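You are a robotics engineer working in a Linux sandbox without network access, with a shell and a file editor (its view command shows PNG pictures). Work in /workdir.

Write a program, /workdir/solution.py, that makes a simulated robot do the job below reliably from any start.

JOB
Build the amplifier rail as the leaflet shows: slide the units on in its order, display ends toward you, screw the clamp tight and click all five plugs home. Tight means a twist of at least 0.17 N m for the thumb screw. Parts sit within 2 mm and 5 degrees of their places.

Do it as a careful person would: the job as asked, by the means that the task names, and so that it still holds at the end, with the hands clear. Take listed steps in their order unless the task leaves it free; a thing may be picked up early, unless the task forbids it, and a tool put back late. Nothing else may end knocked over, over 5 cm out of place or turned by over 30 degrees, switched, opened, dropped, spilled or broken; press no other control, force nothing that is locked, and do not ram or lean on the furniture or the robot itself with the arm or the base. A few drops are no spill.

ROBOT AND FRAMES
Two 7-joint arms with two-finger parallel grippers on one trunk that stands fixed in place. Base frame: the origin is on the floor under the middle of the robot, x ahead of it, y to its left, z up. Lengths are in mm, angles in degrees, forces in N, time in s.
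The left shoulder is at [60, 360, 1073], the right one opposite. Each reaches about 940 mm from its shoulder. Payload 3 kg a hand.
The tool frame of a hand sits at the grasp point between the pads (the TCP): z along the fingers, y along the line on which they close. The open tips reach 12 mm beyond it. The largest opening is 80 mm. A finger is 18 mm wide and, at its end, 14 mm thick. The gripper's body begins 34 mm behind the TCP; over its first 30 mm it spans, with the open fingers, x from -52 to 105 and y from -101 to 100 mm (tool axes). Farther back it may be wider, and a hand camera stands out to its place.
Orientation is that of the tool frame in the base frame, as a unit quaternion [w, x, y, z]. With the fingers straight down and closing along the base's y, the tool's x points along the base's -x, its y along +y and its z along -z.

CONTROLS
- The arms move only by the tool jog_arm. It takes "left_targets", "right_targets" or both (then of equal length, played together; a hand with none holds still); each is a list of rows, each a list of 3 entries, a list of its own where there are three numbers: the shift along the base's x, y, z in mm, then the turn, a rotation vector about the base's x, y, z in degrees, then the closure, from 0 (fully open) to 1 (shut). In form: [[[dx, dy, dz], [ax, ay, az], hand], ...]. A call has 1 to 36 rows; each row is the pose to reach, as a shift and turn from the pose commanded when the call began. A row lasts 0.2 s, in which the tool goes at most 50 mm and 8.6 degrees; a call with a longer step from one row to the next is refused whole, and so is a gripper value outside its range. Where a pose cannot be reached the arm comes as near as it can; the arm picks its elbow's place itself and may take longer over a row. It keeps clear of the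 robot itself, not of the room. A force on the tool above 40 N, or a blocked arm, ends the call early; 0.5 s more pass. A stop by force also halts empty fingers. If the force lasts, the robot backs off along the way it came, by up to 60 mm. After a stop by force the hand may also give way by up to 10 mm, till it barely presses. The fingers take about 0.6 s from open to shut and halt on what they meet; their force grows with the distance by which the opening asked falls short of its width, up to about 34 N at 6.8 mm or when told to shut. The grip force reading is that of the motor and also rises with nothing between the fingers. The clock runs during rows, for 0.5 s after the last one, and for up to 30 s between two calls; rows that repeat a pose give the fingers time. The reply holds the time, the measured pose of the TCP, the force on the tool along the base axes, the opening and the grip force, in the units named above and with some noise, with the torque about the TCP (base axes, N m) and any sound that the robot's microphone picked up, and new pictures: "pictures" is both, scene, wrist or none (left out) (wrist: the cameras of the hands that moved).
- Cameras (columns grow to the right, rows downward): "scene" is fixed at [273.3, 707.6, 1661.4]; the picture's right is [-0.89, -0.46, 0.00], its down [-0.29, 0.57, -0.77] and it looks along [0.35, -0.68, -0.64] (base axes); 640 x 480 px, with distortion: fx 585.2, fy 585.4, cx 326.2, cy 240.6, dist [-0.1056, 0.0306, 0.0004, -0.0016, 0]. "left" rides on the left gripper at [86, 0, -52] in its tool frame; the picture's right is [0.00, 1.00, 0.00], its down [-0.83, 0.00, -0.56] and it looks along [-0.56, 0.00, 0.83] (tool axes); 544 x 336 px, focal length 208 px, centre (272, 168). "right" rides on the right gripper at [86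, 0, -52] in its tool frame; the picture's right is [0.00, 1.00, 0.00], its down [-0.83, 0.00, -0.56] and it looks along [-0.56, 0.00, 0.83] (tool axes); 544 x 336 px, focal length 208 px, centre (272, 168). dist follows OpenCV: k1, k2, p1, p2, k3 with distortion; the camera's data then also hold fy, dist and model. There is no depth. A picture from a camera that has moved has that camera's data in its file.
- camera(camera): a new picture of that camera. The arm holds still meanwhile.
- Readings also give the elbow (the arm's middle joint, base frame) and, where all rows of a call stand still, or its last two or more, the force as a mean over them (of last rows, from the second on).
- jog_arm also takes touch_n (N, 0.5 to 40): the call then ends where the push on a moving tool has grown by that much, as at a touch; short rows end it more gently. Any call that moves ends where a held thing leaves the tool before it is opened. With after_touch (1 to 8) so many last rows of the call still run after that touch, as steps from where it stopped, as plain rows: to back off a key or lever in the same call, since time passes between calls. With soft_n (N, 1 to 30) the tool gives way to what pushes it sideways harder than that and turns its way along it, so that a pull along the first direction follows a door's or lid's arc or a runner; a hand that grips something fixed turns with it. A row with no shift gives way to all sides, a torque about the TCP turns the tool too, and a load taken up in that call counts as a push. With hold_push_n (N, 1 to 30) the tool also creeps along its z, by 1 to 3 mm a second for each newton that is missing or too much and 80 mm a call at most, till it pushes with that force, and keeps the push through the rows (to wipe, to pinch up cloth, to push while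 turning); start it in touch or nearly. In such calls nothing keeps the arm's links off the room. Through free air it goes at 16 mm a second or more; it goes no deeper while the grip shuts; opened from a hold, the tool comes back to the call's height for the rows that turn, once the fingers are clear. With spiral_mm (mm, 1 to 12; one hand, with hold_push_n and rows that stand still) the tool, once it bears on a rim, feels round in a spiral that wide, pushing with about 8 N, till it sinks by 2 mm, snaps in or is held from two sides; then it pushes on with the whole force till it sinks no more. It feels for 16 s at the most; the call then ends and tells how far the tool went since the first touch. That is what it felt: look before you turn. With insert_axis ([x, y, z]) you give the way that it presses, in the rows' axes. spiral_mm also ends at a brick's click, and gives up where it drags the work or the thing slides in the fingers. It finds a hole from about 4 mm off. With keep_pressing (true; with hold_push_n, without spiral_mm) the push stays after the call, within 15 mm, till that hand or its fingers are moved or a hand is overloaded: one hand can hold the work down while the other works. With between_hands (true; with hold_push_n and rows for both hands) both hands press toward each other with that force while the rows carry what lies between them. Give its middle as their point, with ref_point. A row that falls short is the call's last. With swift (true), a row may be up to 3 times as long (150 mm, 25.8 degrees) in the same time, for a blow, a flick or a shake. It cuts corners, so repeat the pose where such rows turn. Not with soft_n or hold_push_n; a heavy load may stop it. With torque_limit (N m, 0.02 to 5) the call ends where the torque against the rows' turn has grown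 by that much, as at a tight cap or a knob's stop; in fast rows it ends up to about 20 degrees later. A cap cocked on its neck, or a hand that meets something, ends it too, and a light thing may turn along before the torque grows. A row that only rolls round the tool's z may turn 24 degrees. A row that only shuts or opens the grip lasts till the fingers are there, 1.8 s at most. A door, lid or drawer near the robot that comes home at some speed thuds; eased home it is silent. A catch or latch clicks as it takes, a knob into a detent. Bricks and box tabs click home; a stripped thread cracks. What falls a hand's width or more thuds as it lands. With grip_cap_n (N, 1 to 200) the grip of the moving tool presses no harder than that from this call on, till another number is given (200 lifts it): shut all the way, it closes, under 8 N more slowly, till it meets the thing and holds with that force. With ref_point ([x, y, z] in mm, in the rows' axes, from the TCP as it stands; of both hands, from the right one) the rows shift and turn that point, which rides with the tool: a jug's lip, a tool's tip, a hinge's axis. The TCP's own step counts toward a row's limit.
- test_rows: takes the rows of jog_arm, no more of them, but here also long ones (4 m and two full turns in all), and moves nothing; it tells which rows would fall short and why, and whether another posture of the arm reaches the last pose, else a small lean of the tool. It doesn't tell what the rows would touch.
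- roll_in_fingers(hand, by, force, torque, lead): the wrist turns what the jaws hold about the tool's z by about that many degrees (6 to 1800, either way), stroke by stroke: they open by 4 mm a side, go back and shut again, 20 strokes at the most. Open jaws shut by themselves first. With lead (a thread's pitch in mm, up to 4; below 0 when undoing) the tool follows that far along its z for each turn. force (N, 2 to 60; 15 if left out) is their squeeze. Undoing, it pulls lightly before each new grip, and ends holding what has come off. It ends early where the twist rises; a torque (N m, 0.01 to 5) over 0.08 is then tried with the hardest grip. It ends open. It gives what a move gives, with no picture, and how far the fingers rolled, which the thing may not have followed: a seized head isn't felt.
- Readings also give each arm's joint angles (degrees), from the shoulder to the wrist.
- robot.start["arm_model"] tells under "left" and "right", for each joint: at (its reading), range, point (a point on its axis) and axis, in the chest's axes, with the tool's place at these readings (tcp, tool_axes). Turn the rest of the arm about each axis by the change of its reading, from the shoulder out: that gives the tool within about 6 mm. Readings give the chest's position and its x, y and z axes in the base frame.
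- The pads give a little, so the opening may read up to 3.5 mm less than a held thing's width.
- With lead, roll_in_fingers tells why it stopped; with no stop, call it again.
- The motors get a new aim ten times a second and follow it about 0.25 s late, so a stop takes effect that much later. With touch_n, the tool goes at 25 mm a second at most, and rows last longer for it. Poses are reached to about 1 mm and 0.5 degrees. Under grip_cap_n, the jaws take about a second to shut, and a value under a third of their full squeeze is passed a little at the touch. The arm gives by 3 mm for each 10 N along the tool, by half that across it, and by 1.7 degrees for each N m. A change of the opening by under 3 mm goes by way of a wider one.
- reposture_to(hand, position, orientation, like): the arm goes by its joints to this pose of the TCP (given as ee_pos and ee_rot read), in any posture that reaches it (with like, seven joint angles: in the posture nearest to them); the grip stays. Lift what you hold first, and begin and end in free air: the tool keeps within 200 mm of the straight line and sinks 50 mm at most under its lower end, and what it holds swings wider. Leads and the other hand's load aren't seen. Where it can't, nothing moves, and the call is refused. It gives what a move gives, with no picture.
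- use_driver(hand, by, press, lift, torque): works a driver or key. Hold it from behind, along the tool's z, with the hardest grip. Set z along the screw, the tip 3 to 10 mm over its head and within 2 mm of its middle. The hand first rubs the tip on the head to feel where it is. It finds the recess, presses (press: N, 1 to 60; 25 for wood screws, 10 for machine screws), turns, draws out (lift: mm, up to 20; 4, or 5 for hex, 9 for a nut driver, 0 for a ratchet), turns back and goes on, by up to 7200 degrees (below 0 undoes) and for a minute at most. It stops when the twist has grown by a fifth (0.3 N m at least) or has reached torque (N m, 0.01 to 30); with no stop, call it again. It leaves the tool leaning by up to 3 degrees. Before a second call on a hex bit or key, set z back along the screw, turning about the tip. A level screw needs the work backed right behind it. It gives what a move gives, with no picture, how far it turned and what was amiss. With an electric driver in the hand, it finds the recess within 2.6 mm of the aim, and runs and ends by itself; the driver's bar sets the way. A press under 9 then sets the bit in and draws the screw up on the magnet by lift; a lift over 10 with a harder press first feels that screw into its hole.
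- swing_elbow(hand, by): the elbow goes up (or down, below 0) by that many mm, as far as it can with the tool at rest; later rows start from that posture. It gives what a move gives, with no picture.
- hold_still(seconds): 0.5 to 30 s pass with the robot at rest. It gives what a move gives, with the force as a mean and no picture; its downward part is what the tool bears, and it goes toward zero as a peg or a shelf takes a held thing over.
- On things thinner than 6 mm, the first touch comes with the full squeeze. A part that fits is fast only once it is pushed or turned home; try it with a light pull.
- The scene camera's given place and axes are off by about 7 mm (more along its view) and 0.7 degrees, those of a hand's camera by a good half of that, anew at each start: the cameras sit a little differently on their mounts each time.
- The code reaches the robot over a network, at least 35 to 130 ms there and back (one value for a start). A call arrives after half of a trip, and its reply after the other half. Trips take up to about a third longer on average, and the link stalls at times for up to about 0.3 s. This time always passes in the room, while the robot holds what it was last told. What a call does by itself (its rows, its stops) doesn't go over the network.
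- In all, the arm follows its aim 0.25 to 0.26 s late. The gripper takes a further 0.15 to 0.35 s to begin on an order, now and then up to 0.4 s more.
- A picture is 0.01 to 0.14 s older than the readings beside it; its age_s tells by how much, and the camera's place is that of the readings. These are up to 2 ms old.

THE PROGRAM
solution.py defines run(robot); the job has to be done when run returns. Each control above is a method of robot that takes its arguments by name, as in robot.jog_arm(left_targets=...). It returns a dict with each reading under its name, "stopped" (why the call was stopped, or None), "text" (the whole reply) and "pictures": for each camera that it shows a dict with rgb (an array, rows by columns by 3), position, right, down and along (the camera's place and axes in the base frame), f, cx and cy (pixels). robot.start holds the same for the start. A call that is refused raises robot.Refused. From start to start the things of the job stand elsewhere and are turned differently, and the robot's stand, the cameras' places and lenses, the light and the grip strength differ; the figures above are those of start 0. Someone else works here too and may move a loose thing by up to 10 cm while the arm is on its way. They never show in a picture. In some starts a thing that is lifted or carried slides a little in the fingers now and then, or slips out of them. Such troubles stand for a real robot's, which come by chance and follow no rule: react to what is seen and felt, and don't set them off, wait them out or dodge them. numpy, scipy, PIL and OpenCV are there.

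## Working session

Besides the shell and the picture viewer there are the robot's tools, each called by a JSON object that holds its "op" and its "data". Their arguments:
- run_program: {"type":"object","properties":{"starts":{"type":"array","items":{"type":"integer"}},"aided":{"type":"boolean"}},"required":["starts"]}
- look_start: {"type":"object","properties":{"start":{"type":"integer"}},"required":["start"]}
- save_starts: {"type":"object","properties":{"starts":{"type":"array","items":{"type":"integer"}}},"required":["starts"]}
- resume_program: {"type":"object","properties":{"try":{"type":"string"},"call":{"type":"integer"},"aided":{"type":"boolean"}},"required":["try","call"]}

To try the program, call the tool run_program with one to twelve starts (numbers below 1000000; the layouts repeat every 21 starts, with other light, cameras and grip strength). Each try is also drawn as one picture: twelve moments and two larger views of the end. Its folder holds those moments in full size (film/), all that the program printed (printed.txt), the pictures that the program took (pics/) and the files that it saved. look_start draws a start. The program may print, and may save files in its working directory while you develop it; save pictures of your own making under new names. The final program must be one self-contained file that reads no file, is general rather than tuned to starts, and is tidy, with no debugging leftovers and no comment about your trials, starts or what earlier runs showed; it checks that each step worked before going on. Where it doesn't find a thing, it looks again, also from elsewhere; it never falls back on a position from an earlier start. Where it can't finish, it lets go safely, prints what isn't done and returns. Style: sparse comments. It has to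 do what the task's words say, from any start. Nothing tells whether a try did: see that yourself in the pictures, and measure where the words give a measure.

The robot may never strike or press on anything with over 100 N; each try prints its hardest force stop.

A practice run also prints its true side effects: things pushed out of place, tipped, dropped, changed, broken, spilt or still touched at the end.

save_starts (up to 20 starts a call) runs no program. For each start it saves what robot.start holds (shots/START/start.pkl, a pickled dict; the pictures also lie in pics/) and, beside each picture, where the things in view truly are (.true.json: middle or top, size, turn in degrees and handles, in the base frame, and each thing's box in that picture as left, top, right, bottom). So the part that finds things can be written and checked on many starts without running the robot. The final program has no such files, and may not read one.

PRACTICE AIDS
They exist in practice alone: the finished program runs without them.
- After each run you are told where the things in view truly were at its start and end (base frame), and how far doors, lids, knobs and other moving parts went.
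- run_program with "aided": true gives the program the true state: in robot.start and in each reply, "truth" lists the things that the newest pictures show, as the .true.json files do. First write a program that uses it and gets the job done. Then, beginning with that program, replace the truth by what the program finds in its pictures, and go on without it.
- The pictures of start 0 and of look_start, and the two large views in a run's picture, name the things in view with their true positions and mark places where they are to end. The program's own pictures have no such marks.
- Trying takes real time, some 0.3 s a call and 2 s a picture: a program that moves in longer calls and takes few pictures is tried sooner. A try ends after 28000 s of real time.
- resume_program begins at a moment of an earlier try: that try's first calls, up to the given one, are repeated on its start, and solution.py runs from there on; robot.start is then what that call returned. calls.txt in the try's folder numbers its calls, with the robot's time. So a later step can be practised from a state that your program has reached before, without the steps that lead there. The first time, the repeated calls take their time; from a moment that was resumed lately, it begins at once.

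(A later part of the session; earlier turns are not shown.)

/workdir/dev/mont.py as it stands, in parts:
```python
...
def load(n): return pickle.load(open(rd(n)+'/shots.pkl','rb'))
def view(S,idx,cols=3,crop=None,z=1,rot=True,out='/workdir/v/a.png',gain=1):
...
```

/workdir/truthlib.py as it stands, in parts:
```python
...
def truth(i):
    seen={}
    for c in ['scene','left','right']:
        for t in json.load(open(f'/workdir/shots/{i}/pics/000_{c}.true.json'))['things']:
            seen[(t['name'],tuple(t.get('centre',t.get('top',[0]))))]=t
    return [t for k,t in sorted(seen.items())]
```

```bash
cd /workdir; cat src/a_base.py src/b_shapes.py src/c_fit.py
```

```text
"""Builds the amplifier rail: units, end clamp, thumb screw and plugs."""
import itertools

import cv2
import numpy as np
from scipy import ndimage
from scipy.spatial.transform import Rotation

X, Y, Z = np.eye(3)


# ---------------------------------------------------------------- poses

def turn(axis, degrees):
    return Rotation.from_rotvec(np.asarray(axis, float) * degrees, degrees=True).as_matrix()


def rotvec(R):
    return Rotation.from_matrix(R).as_rotvec(degrees=True)


def unit(v):
    return v / np.linalg.norm(v, axis=-1, keepdims=True)


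def heading(v):
    return float(np.degrees(np.arctan2(v[1], v[0])))


def angle(a, b):
    return float(np.degrees(np.arccos(np.clip(unit(a) @ unit(b), -1, 1))))


class Pose:
    def __init__(self, p=(0, 0, 0), R=np.eye(3)):
        self.p, self.R = np.array(p, float), np.array(R, float)

    def __mul__(self, other):
        return Pose(self(other.p), self.R @ other.R)

    def __call__(self, points):
        return np.asarray(points, float) @ self.R.T + self.p

    def local(self, points):
        return (np.asarray(points, float) - self.p) @ self.R

    def inv(self):
        return Pose(-self.p @ self.R, self.R.T)

    def moved(self, shift):
        return Pose(self.p + shift, self.R)

    def apart(self, other):
        return np.linalg.norm(self.p - other.p), np.linalg.norm(rotvec(self.R @ other.R.T))


DOWN = np.diag([-1.0, 1.0, -1.0])


# ---------------------------------------------------------------- shapes

class Shape:
    """Boxes and round parts about z, with points along the edges that a picture shows."""

    def __init__(self, step=2.5):
        self.step, self.rounds, self.colours = step, [], []
        self.lo, self.hi, self.points, self.tangents = (np.zeros((0, 3)) for _ in range(4))

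    def line(self, *corners):
        for a, b in zip(np.array(corners[:-1], float), np.array(corners[1:], float)):
            count = max(1, round(np.linalg.norm(b - a) / self.step))
            share = (np.arange(count)[:, None] + 1) / (count + 1)
            self.points = np.vstack([self.points, a + share * (b - a)])
            self.tangents = np.vstack([self.tangents, np.tile(unit(b - a), (count, 1))])
        return self

    def frame(self, x, y, z):
        return self.line(*[(x[i], y[j], z) for i, j in ((0, 0), (1, 0), (1, 1), (0, 1), (0, 0))])

    def ring(self, radius, z, x=0.0, y=0.0):
        a = np.linspace(0, 2 * np.pi, max(8, round(6.3 * radius / self.step)), endpoint=False)
        c, s = np.cos(a), np.sin(a)
        self.points = np.vstack([self.points, np.c_[x + radius * c, y + radius * s, z + 0 * a]])
        self.tangents = np.vstack([self.tangents, np.c_[-s, c, 0 * a]])
        return self

    def solid(self, x, y, z, colour=None):
        self.lo = np.vstack([self.lo, [min(x), min(y), min(z)]])
        self.hi = np.vstack([self.hi, [max(x), max(y), max(z)]])
        self.colours.append(colour)
        return self

    def box(self, x, y, z, colour=None, floor=True):
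        for i, j in itertools.product(x, y):
            self.line((i, j, z[0]), (i, j, z[1]))
        if floor:
            self.frame(x, y, z[0])
        return self.frame(x, y, z[1]).solid(x, y, z, colour)

    def round(self, radius, z, colour=None):
        self.rounds.append((radius, z))
        for a, b in ((0.94, 0.34), (0.71, 0.71), (0.34, 0.94)):
            self.solid(span(2 * a * radius), span(2 * b * radius), z, colour)
        return self.ring(radius, z[0]).ring(radius, z[1])

    def outline(self, eye):
        points, tangents = [self.points], [self.tangents]
        for radius, z in self.rounds:
            heights = np.arange(z[0] + 1, z[1], self.step / 2)
            spread = np.arccos(min(1.0, radius / (np.hypot(*eye[:2]) + 1e-9)))
            for a in np.arctan2(eye[1], eye[0]) + np.array([spread, -spread]):
                points.append(heights[:, None] * Z + [radius * np.cos(a), radius * np.sin(a), 0])
                tangents.append(np.tile(Z, (len(heights), 1)))
        return np.vstack(points), np.vstack(tangents)


def span(width, middle=0.0):
    return middle - width / 2, middle + width / 2


def slack(mm, degrees, axes=np.eye(3)):
    """How firmly a fit keeps a pose, from its spreads along and about these axes."""
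    out = np.zeros((6, 6))
    out[:3, :3] = axes @ np.diag(np.broadcast_to(mm, 3) ** -2.0) @ axes.T
    out[3:, 3:] = axes @ np.diag(np.broadcast_to(degrees, 3) ** -2.0) @ axes.T
    return out


FLAT = slack([20, 20, 0.01], [0.01, 0.01, 30])
FREE = slack(10, 20)
MOUNT_SLACK = slack(3, 0.5)


class Thing:
    def __init__(self, name, shape, pose, give=FLAT):
        self.name, self.shape, self.pose, self.slack = name, shape, pose, give
        self.support = self.seen = 0


def fingers(tool, opening):
    out = []
    for side in (1, -1):
        root = tool * Pose([0, side * opening / 2, 0], turn(Z, 90 - 90 * side))
        out += [Thing("finger", FINGER_TIP, root), Thing("finger", FINGER_STEM, root * STEM)]
    return out


FINGER_TIP = Shape().solid(span(19), (0.5, 15), (-9, 12.5))
FINGER_STEM = Shape().solid(span(23), (-5, 5), (-40, 0))
STEM = Pose([0, 12, -7], turn(X, 25))


# ---------------------------------------------------------------- fitting shapes to pictures

def sample(image, uv):
    flat = uv.reshape(-1, 2).astype(np.float32)
    count = len(flat)
    flat = np.resize(flat, (max(1, -(-count // 1000)), 1000, 2))
    out = cv2.remap(image, flat, None, cv2.INTER_LINEAR, borderMode=cv2.BORDER_REPLICATE)
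    return out.reshape(-1, *image.shape[2:])[:count].reshape(uv.shape[:-1] + image.shape[2:])


def hidden(points, eye, things):
    """Tells which points have one of the things between them and the eye."""
    out = np.zeros(len(points), bool)
    for thing in things:
        p, e = thing.pose.local(points), thing.pose.local(eye)
        d = (e - p)[:, None] + 1e-9
        t0, t1 = (thing.shape.lo + 0.12 - p[:, None]) / d, (thing.shape.hi - 0.12 - p[:, None]) / d
        enter, leave = np.minimum(t0, t1).max(2), np.maximum(t0, t1).min(2)
        out |= ((enter < leave) & (leave > 0) & (enter < 1)).any(1)
    return out


class View:
    """A hand camera's picture. The mount is that camera's shared correction."""

    def __init__(self, picture, mount, tool=None, opening=80.0):
        axes = np.array([picture["right"], picture["down"], picture["along"]]).T
        self.given = Pose(picture["position"], Rotation.from_matrix(axes).as_matrix())
        self.mount, self.f, self.tool = mount, picture["f"], tool
        self.centre = np.array([picture["cx"], picture["cy"]]) - 0.5
        self.rgb = picture["rgb"].astype(np.float32)
        self.size = np.array(self.rgb.shape[1::-1])
        self.smooth = cv2.GaussianBlur(self.rgb, (0, 0), 0.6)
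        self.fingers = fingers(tool, opening) if tool else []

    @property
    def camera(self):
        return self.given * Pose(self.mount[:3], turn(self.mount[3:], 1))

    def project(self, points):
        q = self.camera.local(points)
        return q[..., :2] / np.maximum(q[..., 2:], 1) * self.f + self.centre

    def inside(self, uv, margin=3):
        return ((uv > margin) & (uv < self.size - 1 - margin)).all(-1)

    def on_plane(self, uv, z):
        camera = self.camera
        ray = np.concatenate([(uv - self.centre) / self.f, np.ones(uv.shape[:-1] + (1,))], -1) @ camera.R.T
        return camera.p + ray * ((z - camera.p[2]) / np.minimum(ray[..., 2:], -0.02))


def edge_points(thing, view, others):
    """The thing's edge points that the view shows: in space, in the picture, and their normals there."""
    eye = view.camera.p
    points, tangents = thing.shape.outline(thing.pose.local(eye))
    points, tangents = thing.pose(points), tangents @ thing.pose.R.T
    uv = view.project(points)
    keep = view.inside(uv, 4)
    keep[keep] = ~hidden(points[keep], eye, [thing] + [o for o in others if o is not thing] + view.fingers)
    points, uv = points[keep], uv[keep]
    step = view.project(points + 0.1 * tangents[keep]) - uv + 1e-9
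    scale = np.linalg.norm(step, axis=1) * np.linalg.norm(points - eye, axis=1) / (0.1 * view.f)
    keep = scale > 0.2
    return points[keep], uv[keep], unit(step[keep]) @ [[0, 1], [-1, 0]]


def find_edges(view, uv, normal, reach):
    """Offsets along the normals to the picture's nearest clear edges, and their clearness."""
    steps = np.arange(-reach - 1.5, reach + 1.6, 0.5)
    line = uv[:, None] + steps[:, None] * normal[:, None]
    side = (normal @ [[0, 1], [-1, 0]])[:, None]
    profile = sum(sample(view.smooth, line + k * side) for k in (-1, 0, 1)) / 3
    slope = np.linalg.norm(profile[:, 2:] - profile[:, :-2], axis=2)
    before, here, after = slope[:, :-2], slope[:, 1:-1], slope[:, 2:]
    strength = here / (here + 2 + 0.025 * profile.mean((1, 2))[:, None])
    merit = strength * ((here >= before) & (here > after)) * np.exp(-0.5 * (steps[2:-2] / reach) ** 2)
    pick = np.arange(len(uv)), merit.argmax(1)
    bend = np.minimum(before[pick] - 2 * here[pick] + after[pick], -1e-6)
    offset = steps[2:-2][pick[1]] + 0.25 * np.clip((before[pick] - after[pick]) / bend, -1, 1)
    return offset, np.clip(1.6 * strength[pick] - 0.45, 0, 1) * (merit[pick] > 0)


def fit(things, views, others=(), reaches=(4, 3, 2, 2, 1.5, 1.5), calibrate=False):
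    """Moves the things, as far as their slack lets them, and the mounts till the edges agree."""
    mounts = list({id(v.mount): v.mount for v in views}.values()) if calibrate else []
    size = 6 * (len(things) + len(mounts))
    gone = np.zeros(size)
    gone[6 * len(things):] = np.ravel(mounts)
    prior = np.zeros((size, size))
    for i, slack in enumerate([t.slack for t in things] + [MOUNT_SLACK] * len(mounts)):
        prior[6 * i:6 * i + 6, 6 * i:6 * i + 6] = slack
    others = list(others) + list(things)
    for reach in reaches:
        rows, offsets, weights = [], [], []
        for i, thing in enumerate(things):
            agree = seen = 0
            for view in views:
                points, uv, normal = edge_points(thing, view, others)
                if len(points) < 5:
                    continue
                offset, weight = find_edges(view, uv, normal, reach)
                camera = view.camera
                q = camera.local(points)
                by_q = np.c_[normal, -(normal * q[:, :2]).sum(1) / q[:, 2]] * view.f / q[:, 2:]
                by_p = by_q @ camera.R.T
                row = np.zeros((len(q), size))
                row[:, 6 * i:6 * i + 6] = np.c_[by_p, np.radians(np.cross(points - thing.pose.p, by_p))]
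                for j, mount in enumerate(mounts, len(things)):
                    if mount is view.mount:
                        row[:, 6 * j:6 * j + 6] = -np.c_[by_q, np.radians(np.cross(q, by_q))]
                rows.append(row), offsets.append(offset), weights.append(weight)
                agree += (weight * np.exp(-(offset / 0.8) ** 2)).sum()
                seen += len(q)
            thing.support, thing.seen = agree / (seen + 5), seen
        if not rows:
            return
        J, offset, weight = np.vstack(rows), np.concatenate(offsets), np.concatenate(weights)
        step = np.zeros(size)
        for _ in range(5):
            w = weight / (1 + ((offset - J @ step) / (0.4 * reach)) ** 2) ** 2
            step = np.linalg.solve(J.T @ (J * w[:, None]) + prior, J.T @ (w * offset) - prior @ gone)
        gone += step
        for i, thing in enumerate(things):
            s = step[6 * i:6 * i + 6]
            thing.pose = Pose(thing.pose.p + s[:3], turn(s[3:], 1) @ thing.pose.R)
        for j, mount in enumerate(mounts, len(things)):
            mount += step[6 * j:6 * j + 6]
```

```bash
cd /workdir; cat dev/ex.py dev/dv.py dev/mont.py dev/g1.py dev/g2.py truthlib.py
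```

```text
import numpy as np, pickle
from scipy.spatial.transform import Rotation as Rot
DOWN=np.diag([-1.,1,-1])
def Rz(a): return Rot.from_euler('z',a,degrees=True).as_matrix()
def Ry(a): return Rot.from_euler('y',a,degrees=True).as_matrix()
def Rx(a): return Rot.from_euler('x',a,degrees=True).as_matrix()
class Ex:
    def __init__(s,robot):
        s.r=robot; s.last=dict(robot.start); s.g={'left':0,'right':0}; s.shots=[]; s.cmd={h:s.pose(h) for h in ('left','right')}; s.quiet=False
    def pose(s,h):
        q=s.last[h+'_ee_rot']
        return np.array(s.last[h+'_ee_pos'],float),Rot.from_quat([q[1],q[2],q[3],q[0]]).as_matrix()
    def go(s,h,p,R=None,g=None,step=45,ang=8,hold=0,**kw):
        p0,R0=s.cmd[h]
        if R is None: R=R0
        if g is not None: s.g[h]=g
        d=np.array(p,float)-p0; w=Rot.from_matrix(R@R0.T).as_rotvec(degrees=True)
        n=int(max(1,np.ceil(np.linalg.norm(d)/step),np.ceil(np.linalg.norm(w)/ang)))
        rows=[[(d*k/n).tolist(),(w*k/n).tolist(),s.g[h]] for k in range(1,n+1)]
        rows+=[rows[-1]]*hold
        o=s.r.jog_arm(**{h+'_targets':rows},**kw); s.last.update(o)
        p1,R1=s.pose(h)
        s.cmd[h]=(np.array(p,float),R) if not o['stopped'] and np.linalg.norm(p1-p)<8 else (p1,R1)
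        if not s.quiet or o['stopped']: print(h,'->',np.round(p,1),'at',p1,'rot err %.2f'%np.degrees(Rot.from_matrix(R@R1.T).magnitude()),o['stopped'],'F',o[h+'_contact_force'],'w',o[h+'_grip_width'],'gf',o[h+'_grasp_force'],'t',o['clock'],{k:v for k,v in o.items() if 'sound' in k or 'heard' in k})
        return o
    def shot(s,h,name=''):
        o=s.r.camera(camera=h); s.last.update(o)
        p=dict(o['pictures'][h]); p['name']=name; p['truth']=o.get('truth'); p['hand']=h
        if h!='scene': p['tcp'],p['R']=s.pose(h)
        p['hands']={k:s.pose(k)+(s.last[k+'_grip_width'],) for k in ('left','right')}
        s.shots.append(p); return o
    def save(s): pickle.dump(s.shots,open('shots.pkl','wb'))
    def cam_to(s,h,target,dist,R):
        along=R@np.array([-0.5622,0,0.827])
        c=np.array(target,float)-along*dist
        return s.go(h,c-R@np.array([86,0,-52.]),R,hold=1)
def look(e,h,cam,target,roll_up=(0,0,1)):
    a=np.array(target,float)-cam; a/=np.linalg.norm(a)
    d=np.array(roll_up,float); d-=a*(d@a); d/=np.linalg.norm(d); r=np.cross(d,a)
    M=np.array([[0,1,0],[-0.827,0,-0.5622],[-0.5622,0,0.827]]).T
    R=np.array([r,d,a]).T@M.T
    e.go(h,np.array(cam)-R@np.array([86,0,-52.]),R,hold=1)
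import glob,pickle,sys,json
sys.path.insert(0,'/workdir')
from mont import mont,load,rd
import truthlib
for f in sorted(glob.glob('/workdir/src/[a-z]_*.py')): exec(compile(open(f).read(),f,'exec'))
def mkview(s,mount):
    tool=Pose(s['tcp'],s['R']); w=s['hands'][s['hand']][2] if 'hands' in s else 80
    return View(s,mount,tool,w)
def draw(view,things,others=(),z=4,pad=14,gain=1.3,box=None):
    U=[edge_points(t,view,list(others)+list(things)) for t in things]
    uv=np.vstack([u[1] for u in U])
    if not len(uv): return np.zeros((10,10,3),np.uint8)
    lo=np.maximum(uv.min(0)-pad,0).astype(int); hi=np.minimum(uv.max(0)+pad,view.size).astype(int)
    if box is not None: lo,hi=np.array(box[:2]),np.array(box[2:])
    im=(255*(view.rgb[lo[1]:hi[1],lo[0]:hi[0],::-1]/255)**(1/gain)).astype(np.uint8)
    im=cv2.resize(im,None,fx=z,fy=z,interpolation=cv2.INTER_CUBIC)
    for p in uv: cv2.circle(im,tuple(np.round(((p-lo+.5)*z-.5)*16).astype(int)),10,(255,0,255),-1,cv2.LINE_AA,4)
    return cv2.rotate(im,cv2.ROTATE_180)
def shapefit(make,par,items,fixed=(),reaches=(3,2,1.5,1.5,1,1),others=()):
    """items: list of (thing,views); alternate pose fit and parameter fit"""
    keys=[k for k in par if k not in fixed]
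    for reach in reaches:
        sh=make(**par)
        for t,vs in items: t.shape=sh; fit([t],vs,others,reaches=(reach,))
        alt=[make(**{**par,k:par[k]+1e-4}) for k in keys]
        Js,Os,Ws=[],[],[]
        for n,(t,vs) in enumerate(items):
            for v in vs:
                P,uv,nr=edge_points(t,v,others)
                if len(P)<5: continue
                e=t.pose.local(v.camera.p); base=sh.outline(e)[0]; L=t.pose.local(P)
                idx=np.linalg.norm(L[:,None]-base[None],axis=2).argmin(1)
                o,w=find_edges(v,uv,nr,reach); J=np.zeros((len(P),len(keys)+6*len(items)))
                for j,a in enumerate(alt):
                    b=a.outline(e)[0]
                    if len(b)==len(base): J[:,j]=((v.project(t.pose(b[idx]))-uv)*nr).sum(1)/1e-4
                for j in range(6):
                    d=np.zeros(6); d[j]=1e-3
                    J[:,len(keys)+6*n+j]=((v.project(Pose(t.pose.p+d[:3],turn(d[3:],1)@t.pose.R)(L))-uv)*nr).sum(1)/1e-3
                Js.append(J);Os.append(o);Ws.append(w)
        J,o,w0=np.vstack(Js),np.concatenate(Os),np.concatenate(Ws)
        Pr=np.eye(J.shape[1])*.3
        for n,(t,vs) in enumerate(items): a=len(keys)+6*n; Pr[a:a+6,a:a+6]=t.slack
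        s=np.zeros(J.shape[1])
        for _ in range(5):
            w=w0/(1+((o-J@s)/(.4*reach))**2)**2; H=J.T@(J*w[:,None])+Pr; s=np.linalg.solve(H,J.T@(w*o))
        for j,k in enumerate(keys): par[k]+=s[j]
    sd=np.sqrt(np.diag(np.linalg.inv(H)))*.4
    print(' '.join('%s=%.2f(%.2f)'%(k,par[k],sd[j]) for j,k in enumerate(keys)),'| med res %.2f'%np.median(np.abs(o[w0>.5])))
    return par
import pickle,cv2,numpy as np,sys,glob
def mont(ims,cols,out='/workdir/v/a.png'):
    H=max(i.shape[0] for i in ims);W=max(i.shape[1] for i in ims)
    ims=[cv2.copyMakeBorder(i,0,H-i.shape[0],0,W-i.shape[1],cv2.BORDER_CONSTANT) for i in ims]
    while len(ims)%cols: ims.append(np.zeros_like(ims[0]))
    cv2.imwrite(out,np.vstack([np.hstack(ims[i:i+cols]) for i in range(0,len(ims),cols)]))
def rd(n): return sorted(glob.glob('/workdir/runs/%03d_*'%int(n)))[0]
def load(n): return pickle.load(open(rd(n)+'/shots.pkl','rb'))
def view(S,idx,cols=3,crop=None,z=1,rot=True,out='/workdir/v/a.png',gain=1):
    ims=[]
    for i in idx:
        im=np.ascontiguousarray(S[i]['rgb'][:,:,::-1])
        if gain!=1: im=(255*(im/255.)**(1/gain)).astype(np.uint8)
        if crop: im=im[crop[1]:crop[3],crop[0]:crop[2]]
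        if rot: im=cv2.rotate(im,cv2.ROTATE_180)
        if z!=1: im=cv2.resize(im,None,fx=z,fy=z,interpolation=cv2.INTER_CUBIC)
        im=im.copy(); cv2.putText(im,str(i),(3,16),0,0.6,(0,255,255),1); ims.append(im)
    mont(ims,cols,out)
from dv import *
S=load(4); m=np.array([0.03,-2.4,0.3,.045,.01,.035]); V=[mkview(s,m) for s in S]
def rail(px0,px1,pw,pz,st,sw,sz,fz,fo,fi,t0,t1,wo,re,bx,br,bz,cx0,cx1,cy,cr,cz,ax0,ax1,ay,aw):
    s=Shape(4.03)
    for y in (-pw,pw): s.line((px0+8,y,pz),(px1-8,y,pz))
    for x in (px0,px1): s.line((x,-pw+8,pz),(x,pw-8,pz))
    s.solid((px0,px1),(-pw,pw),(0,pz))
    s.box((-st,0),(-sw,sw),(pz,sz),floor=False)
    for k in (1,-1):
        s.line((0,k*fo,fz),(t0,k*fo,fz),(t1,k*wo,fz)); s.line((0,k*fi,fz),(t0,k*fi,fz))
        s.solid((0,t0),(k*fi,k*fo),(fz-1,fz)); s.solid((0,re),(k*fi,k*wo),(pz,fz))
        for x in (cx0,cx1): s.ring(cr,cz,x,k*cy)
    s.line((ax0,-ay,pz),(ax1,-ay-aw,pz),(ax1,-ay+aw,pz),(ax0,-ay,pz))
    s.ring(br,bz,bx)
    return s
par=dict(px0=-27,px1=178,pw=48,pz=6,st=8,sw=28,sz=46,fz=21,fo=17.5,fi=12.5,t0=120,t1=128,wo=13.5,re=165,bx=93,br=7.5,bz=18,cx0=-20,cx1=170,cy=40,cr=3.5,cz=8,ax0=108,ax1=116,ay=30,aw=4.5)
t=Thing('rail',rail(**par),Pose([725,-87,740],turn(Z,-90)))
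vs=[V[i] for i in (0,3,4,5,6,7,8,9)]
shapefit(rail,par,[(t,vs)],reaches=(5,4,3,2,2,1.5,1.5,1,1))
print(t.pose.p,heading(t.pose.R[:,0]))
fit([t],vs,calibrate=True,reaches=(1.5,1,1)); print(m.round(2))
shapefit(rail,par,[(t,vs)],reaches=(1.5,1,1))
print(t.pose.p,heading(t.pose.R[:,0]))
mont([draw(V[i],[t],z=3) for i in (3,5)],2)
from dv import *
exec(open('g1.py').read().split('par=dict')[0].split('\n',2)[2])
rp=dict(px0=-27.0,px1=179.6,pw=48,pz=6,st=11,sw=25.7,sz=46.5,fz=21.2,fo=17.5,fi=12,t0=120.3,t1=127.6,wo=13.3,re=165,bx=93.4,br=7.5,bz=20.3,cx0=-17.7,cx1=170.3,cy=39,cr=3.25,cz=9,ax0=108,ax1=116.5,ay=30,aw=4.2)
mr=np.array([ 0.27,-2.18,0.3,0.1,-0.08,-0.02]); ml=np.zeros(6)
V4=[mkview(s,mr) for s in load(4)]; V=[mkview(s,ml if s['hand']=='left' else mr) for s in load(10)]
rl=Thing('rail',rail(**rp),Pose([725,-86.7,740],turn(Z,-90)))
vs=[V4[i] for i in (0,3,4,5,6,7,8,9)]+V[:4]+V[18:25]
fit([rl],vs,calibrate=True,reaches=(6,5,4,3,2,2,1.5,1,1)); print(mr.round(2),ml.round(2),rl.pose.p,heading(rl.pose.R[:,0]),rl.support)
shapefit(rail,rp,[(rl,vs)],reaches=(1.5,1,1))
def P(x,y,yaw,z=740): return Pose([x,y,z],turn(Z,yaw))
def amp(w,l,h,dw,d0,d1,dh,sw,s0,s1,fo,fh):
    s=Shape(3.03); s.box((-w,w),(-l,l),(0,h),floor=False)
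    for k in (1,-1):
        for j in (1,-1): s.line((k*w,j*l,0),(k*w,j*fo,0),(k*w,j*fo,fh*.6))
        s.line((-w,k*l,0),(w,k*l,0)); s.line((k*w,-17,fh),(k*w,17,fh))
    if dw>0: s.frame((-dw,dw),(d0,d1),dh).solid((-dw,dw),(d0,d1),(h,dh))
    if sw>0: s.frame((-sw,sw),(s0,s1),h)
    return s
par=dict(w=6,l=36,h=36,dw=5,d0=-34,d1=8,dh=37.5,sw=3.3,s0=17,s1=30,fo=14.5,fh=6)
it=[(Thing('a',None,P(639,-201,101)),V4[7:10]),(Thing('a',None,P(630,-412,-140)),V4[13:16]),(Thing('a',None,P(750,-460,111)),V4[16:19])]
shapefit(amp,par,it); print([(t.pose.p.round(1),round(heading(t.pose.R[:,0]),1)) for t,_ in it])
ims=[draw(V4[9],[it[0][0]]),draw(V4[13],[it[1][0]])]
par=dict(w=12,l=36,h=36,dw=-1,d0=0,d1=0,dh=0,sw=4,s0=14,s1=33,fo=14.5,fh=6)
it=[(Thing('a',None,P(826,-518,-6)),V4[19:22])]; shapefit(amp,par,it,fixed=('dw','d0','d1','dh')); ims.append(draw(V4[19],[it[0][0]]))
par=dict(w=6,l=36,h=36,dw=-1,d0=0,d1=0,dh=0,sw=-1,s0=14,s1=33,fo=14.5,fh=6)
it=[(Thing('a',None,P(794,-232,-179)),V[18:22])]; shapefit(amp,par,it,fixed=('dw','d0','d1','dh','sw','s0','s1')); ims.append(draw(V[19],[it[0][0]]))
def clamp(w,l,h,r,fo,fh,hy):
    s=Shape(2.53); s.box((-w,w),(-l,l),(0,h),floor=False).ring(r,h,0,hy)
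    for k in (1,-1):
        for j in (1,-1): s.line((k*w,j*l,0),(k*w,j*fo,0))
        s.line((-w,k*l,0),(w,k*l,0)); s.line((k*w,-17,fh),(k*w,17,fh))
    return s
it=[(Thing('a',None,P(579,-313,168)),V4[10:13])]; shapefit(clamp,dict(w=9,l=25,h=20,r=3.5,fo=14.5,fh=6,hy=0),it); ims.append(draw(V4[10],[it[0][0]]))
def plug(w,l,h,b,tw,tl):
    return Shape(2.03).box((-w,w),(-l,l),(b,h)).box((-tw,tw),(-tl,tl),(0,b))
it=[(Thing('a',None,P(577,-85,-143)),V[14:18]),(Thing('a',None,P(688,-114,-109,746)),[V4[i] for i in (3,5,6)]),(Thing('a',None,P(794,-156,0)),[V4[i] for i in (3,4,5)]+V[18:21])]
shapefit(plug,dict(w=5,l=9,h=24,b=8,tw=3,tl=6),it); ims.append(draw(V[15],[it[0][0]]));print([(t.pose.p.round(1),round(heading(t.pose.R[:,0]),1)) for t,_ in it])
it=[(Thing('a',None,P(678,162,-177)),V[4:8])]; shapefit(plug,dict(w=6,l=12,h=24,b=8,tw=3.5,tl=9),it); ims.append(draw(V[7],[it[0][0]]))
def screw(r,nr,tr,h0,n0,t0): return Shape(2.03).round(r,(h0,58)).round(nr,(n0,h0)).round(tr,(t0,n0))
best=None
for yaw in range(-180,180,10):
    R=turn(Z,yaw)@turn(X,78); t=Thing('s',screw(12,6,3,42,22,0),Pose(np.array([790,-39,748])-R[:,2]*29,R),slack(5,5))
    fit([t],V[22:25]+V[10:12],reaches=(5,3,2))
    if best is None or t.support>best.support: best=t
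print(best.pose.p,best.pose.R[:,2],best.support)
shapefit(screw,dict(r=12,nr=6,tr=3,h0=42,n0=22,t0=0),[(best,V[22:25]+V[10:12])]); ims+=[draw(V[24],[best]),draw(V[10],[best])]
print(best.pose([0,0,58]),best.pose.p,angle(best.pose.R[:,2],Z))
mont(ims,5)
import tri
S=load(10); xr=(650,780); yr=(-30,130)
cv2.imwrite('../v/b.png',tri.grid(tri.ortho(S[12],766,xr,yr,4,ml),xr,yr,4))
import json
def truth(i):
    seen={}
    for c in ['scene','left','right']:
        for t in json.load(open(f'/workdir/shots/{i}/pics/000_{c}.true.json'))['things']:
            seen[(t['name'],tuple(t.get('centre',t.get('top',[0]))))]=t
    return [t for k,t in sorted(seen.items())]
```

View /workdir/start0/pics/000_scene.png

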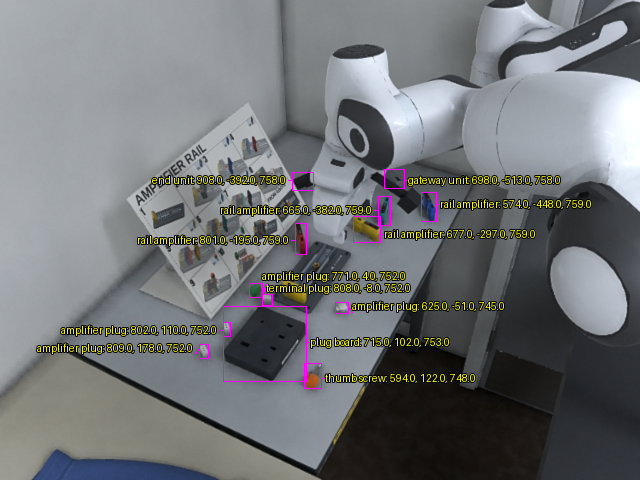

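```bash
cd /workdir; python -c "
import truthlib,json,pickle
for t in truthlib.truth(3): print(json.dumps(t)[:420])
s=pickle.load(open('shots/3/start.pkl','rb'))
print(s.keys()); print(json.dumps(s['arm_model'])[:2500]); print(s['text'][:1500])
"
```

```text
{"name": "amplifier plug", "centre": [577.0, -85.0, 752.0], "size": [10.0, 18.0, 24.0], "yaw": -143.0, "tilt": 0, "foot_top_z": [740.0, 764.0], "box": [465, 139, 484, 151]}
{"name": "amplifier plug", "centre": [688.0, -114.0, 758.0], "size": [10.0, 18.0, 24.0], "yaw": -109.0, "tilt": 0, "foot_top_z": [746.0, 770.0], "box": [429, 184, 443, 197]}
{"name": "amplifier plug", "centre": [794.0, -156.0, 752.0], "size": [10.0, 18.0, 24.0], "yaw": 0.0, "tilt": 0, "foot_top_z": [740.0, 764.0], "box": [394, 216, 405, 226]}
{"name": "amplifier plug", "centre": [807.0, 72.0, 752.0], "size": [10.0, 18.0, 24.0], "yaw": -90.0, "tilt": 0, "foot_top_z": [740.0, 764.0], "box": [480, 219, 494, 230]}
{"name": "amplifier rail leaflet", "centre": [941.0, -160.0, 873.0], "size": [420.0, 193.0, 265.0], "yaw": -88.0, "tilt": 0, "foot_top_z": [740.0, 1005.0], "box": [306, 229, 511, 336]}
{"name": "end clamp", "centre": [579.0, -313.0, 750.0], "size": [18.0, 50.0, 20.0], "yaw": 168.0, "tilt": 0, "foot_top_z": [740.0, 760.0], "box": [340, 136, 371, 153]}
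{"name": "end unit", "centre": [794.0, -232.0, 758.0], "size": [12.0, 72.0, 36.0], "yaw": -179.0, "tilt": 0, "foot_top_z": [740.0, 776.0], "box": [352, 215, 388, 230]}
{"name": "gateway unit", "centre": [826.0, -518.0, 758.0], "size": [24.0, 72.0, 36.0], "yaw": -6.0, "tilt": 0, "foot_top_z": [740.0, 776.0], "box": [241, 222, 270, 241]}
{"name": "plug board", "centre": [715.0, 52.0, 753.0], "size": [136.0, 110.0, 26.0], "yaw": -90.0, "tilt": 0, "foot_top_z": [740.0, 766.0], "box": [456, 175, 544, 218]}
{"name": "rail amplifier", "centre": [630.0, -412.0, 759.0], "size": [12.0, 72.0, 38.0], "yaw": -140.0, "tilt": 0, "foot_top_z": [740.0, 778.0], "box": [287, 153, 321, 184]}
{"name": "rail amplifier", "centre": [639.0, -201.0, 759.0], "size": [12.0, 72.0, 38.0], "yaw": 101.0, "tilt": 0, "foot_top_z": [740.0, 778.0], "box": [394, 153, 414, 191]}
{"name": "rail amplifier", "centre": [642.0, -323.0, 759.0], "size": [12.0, 72.0, 38.0], "yaw": -178.0, "tilt": 0, "foot_top_z": [740.0, 778.0], "box": [326, 165, 366, 181]}
{"name": "rail amplifier", "centre": [750.0, -460.0, 759.0], "size": [12.0, 72.0, 38.0], "yaw": 111.0, "tilt": 0, "foot_top_z": [740.0, 778.0], "box": [271, 194, 287, 226]}
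{"name": "terminal plug", "centre": [678.0, 162.0, 752.0], "size": [12.0, 24.0, 24.0], "yaw": -177.0, "tilt": 0, "foot_top_z": [740.0, 764.0]}
{"name": "thumb screw", "centre": [790.0, -39.0, 748.0], "size": [24.0, 24.0, 58.0], "yaw": -72.0, "tilt": 78, "foot_top_z": [728.0, 769.0], "box": [440, 212, 453, 224]}
dict_keys(['stopped', 'text', 'clock', 'left_ee_pos', 'left_ee_rot', 'left_contact_force', 'left_wrist_torque', 'left_grip_width', 'left_grasp_force', 'left_joint angles', 'left_elbow', 'right_ee_pos', 'right_ee_rot', 'right_contact_force', 'right_wrist_torque', 'right_grip_width', 'right_grasp_force', 'right_joint angles', 'right_elbow', 'chest position', 'chest axes', 'pictures', 'arm_model'])
{"left": {"at": [29.35, 23.51, 6.42, 81.88, -2.65, 74.76, 35.94], "range": [[-164.0, 164.0], [-99.0, 99.0], [-164.0, 164.0], [6.0, 174.0], [-164.0, 164.0], [-33.0, 179.0], [-209.0, 119.0]], "point": [[60.0, 360.0, 0.0], [60.0, 360.0, 0.0], [169.9, 298.2, 289.8], [230.9, 253.3, 257.1], [550.6, 26.2, 235.6], [550.6, 26.2, 235.6], [621.9, -25.4, 128.6]], "axis": [[0.0, 0.0, -1.0], [0.4901, 0.8716, 0.0], [-0.3478, 0.1956, -0.917], [0.5765, 0.8159, -0.0446], [-0.7811, 0.5663, 0.263], [0.5869, 0.8096, 0.0], [0.0001, 0.0, 1.0]], "slides": [false, false, false, false, false, false, false], "tcp": [621.9, -25.4, 28.6], "tool_axes": [[-1.0, 0.0, 0.0001], [0.0, 1.0, 0.0], [-0.0001, 0.0, -1.0]]}, "right": {"at": [-16.09, -19.58, 0.48, 140.72, 0.18, 58.85, -15.73], "range": [[-164.0, 164.0], [-99.0, 99.0], [-164.0, 164.0], [6.0, 174.0], [-164.0, 164.0], [-33.0, 179.0], [-209.0, 119.0]], "point": [[60.0, -360.0, 0.0], [60.0, -360.0, 0.0], [-41.7, -330.7, 297.7], [33.1, -351.5, 325.4], [390.6, -452.0, 197.4], [390.6, -452.0, 197.4], [475.3, -475.9, 90.4]], "axis": [[0.0, 0.0, 1.0], [0.2771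, 0.9608, 0.0], [-0.322, 0.0929, 0.9422], [0.2696, 0.963, -0.0028], [0.8238, -0.2321, -0.5172], [0.2712, 0.9625, 0.0], [0.0, 0.0, -1.0]], "slides": [false, false, false, false, false, false, false], "tcp": [475.3, -475.9, -9.6], "tool_axes": [[-1.0, 0.0, 0.0], [0.0, 1.0, 0.0], [0.0, 0.0, -1.0]]}}
clock: 0.0
left_ee_pos: [621.8, -25.5, 1101.6]
left_ee_rot: [0.0, 0.0, 1.0, 0.0]
left_contact_force: [0.4, -0.6, 0.7]
left_wrist_torque: [0.0, 0.0, 0.01]
left_grip_width: 80.2
left_grasp_force: 0.0
left_joint angles: [29.3, 23.5, 6.4, 81.9, -2.6, 74.8, 35.9]
left_elbow: [230.0, 252.5, 1331.0]
right_ee_pos: [475.3, -475.8, 1063.4]
right_ee_rot: [0.0, 0.0, 1.0, 0.0]
right_contact_force: [-0.4, 0.5, -0.2]
right_wrist_torque: [0.0, 0.01, -0.02]
right_grip_width: 80.1
right_grasp_force: 0.1
right_joint angles: [-16.1, -19.6, 0.5, 140.7, 0.2, 58.9, -15.7]
right_elbow: [33.7, -355.5, 1399.0]
chest position: [-0.1, 0.0, 1073.1]
chest axes: [[1.0, 0.0, 0.0], [0.0, 1.0, 0.0], [0.0, 0.0, 1.0]]
```

```bash
cd /workdir/dev; python -c "
from mont import *
S=load(3); print(len(S),[s['name'] for s in S])
view(S,range(min(4,len(S))),2,z=1.5)
"
```

```text
12 ['', '', '', '', '', '', '', '', '', '', '', '']
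```

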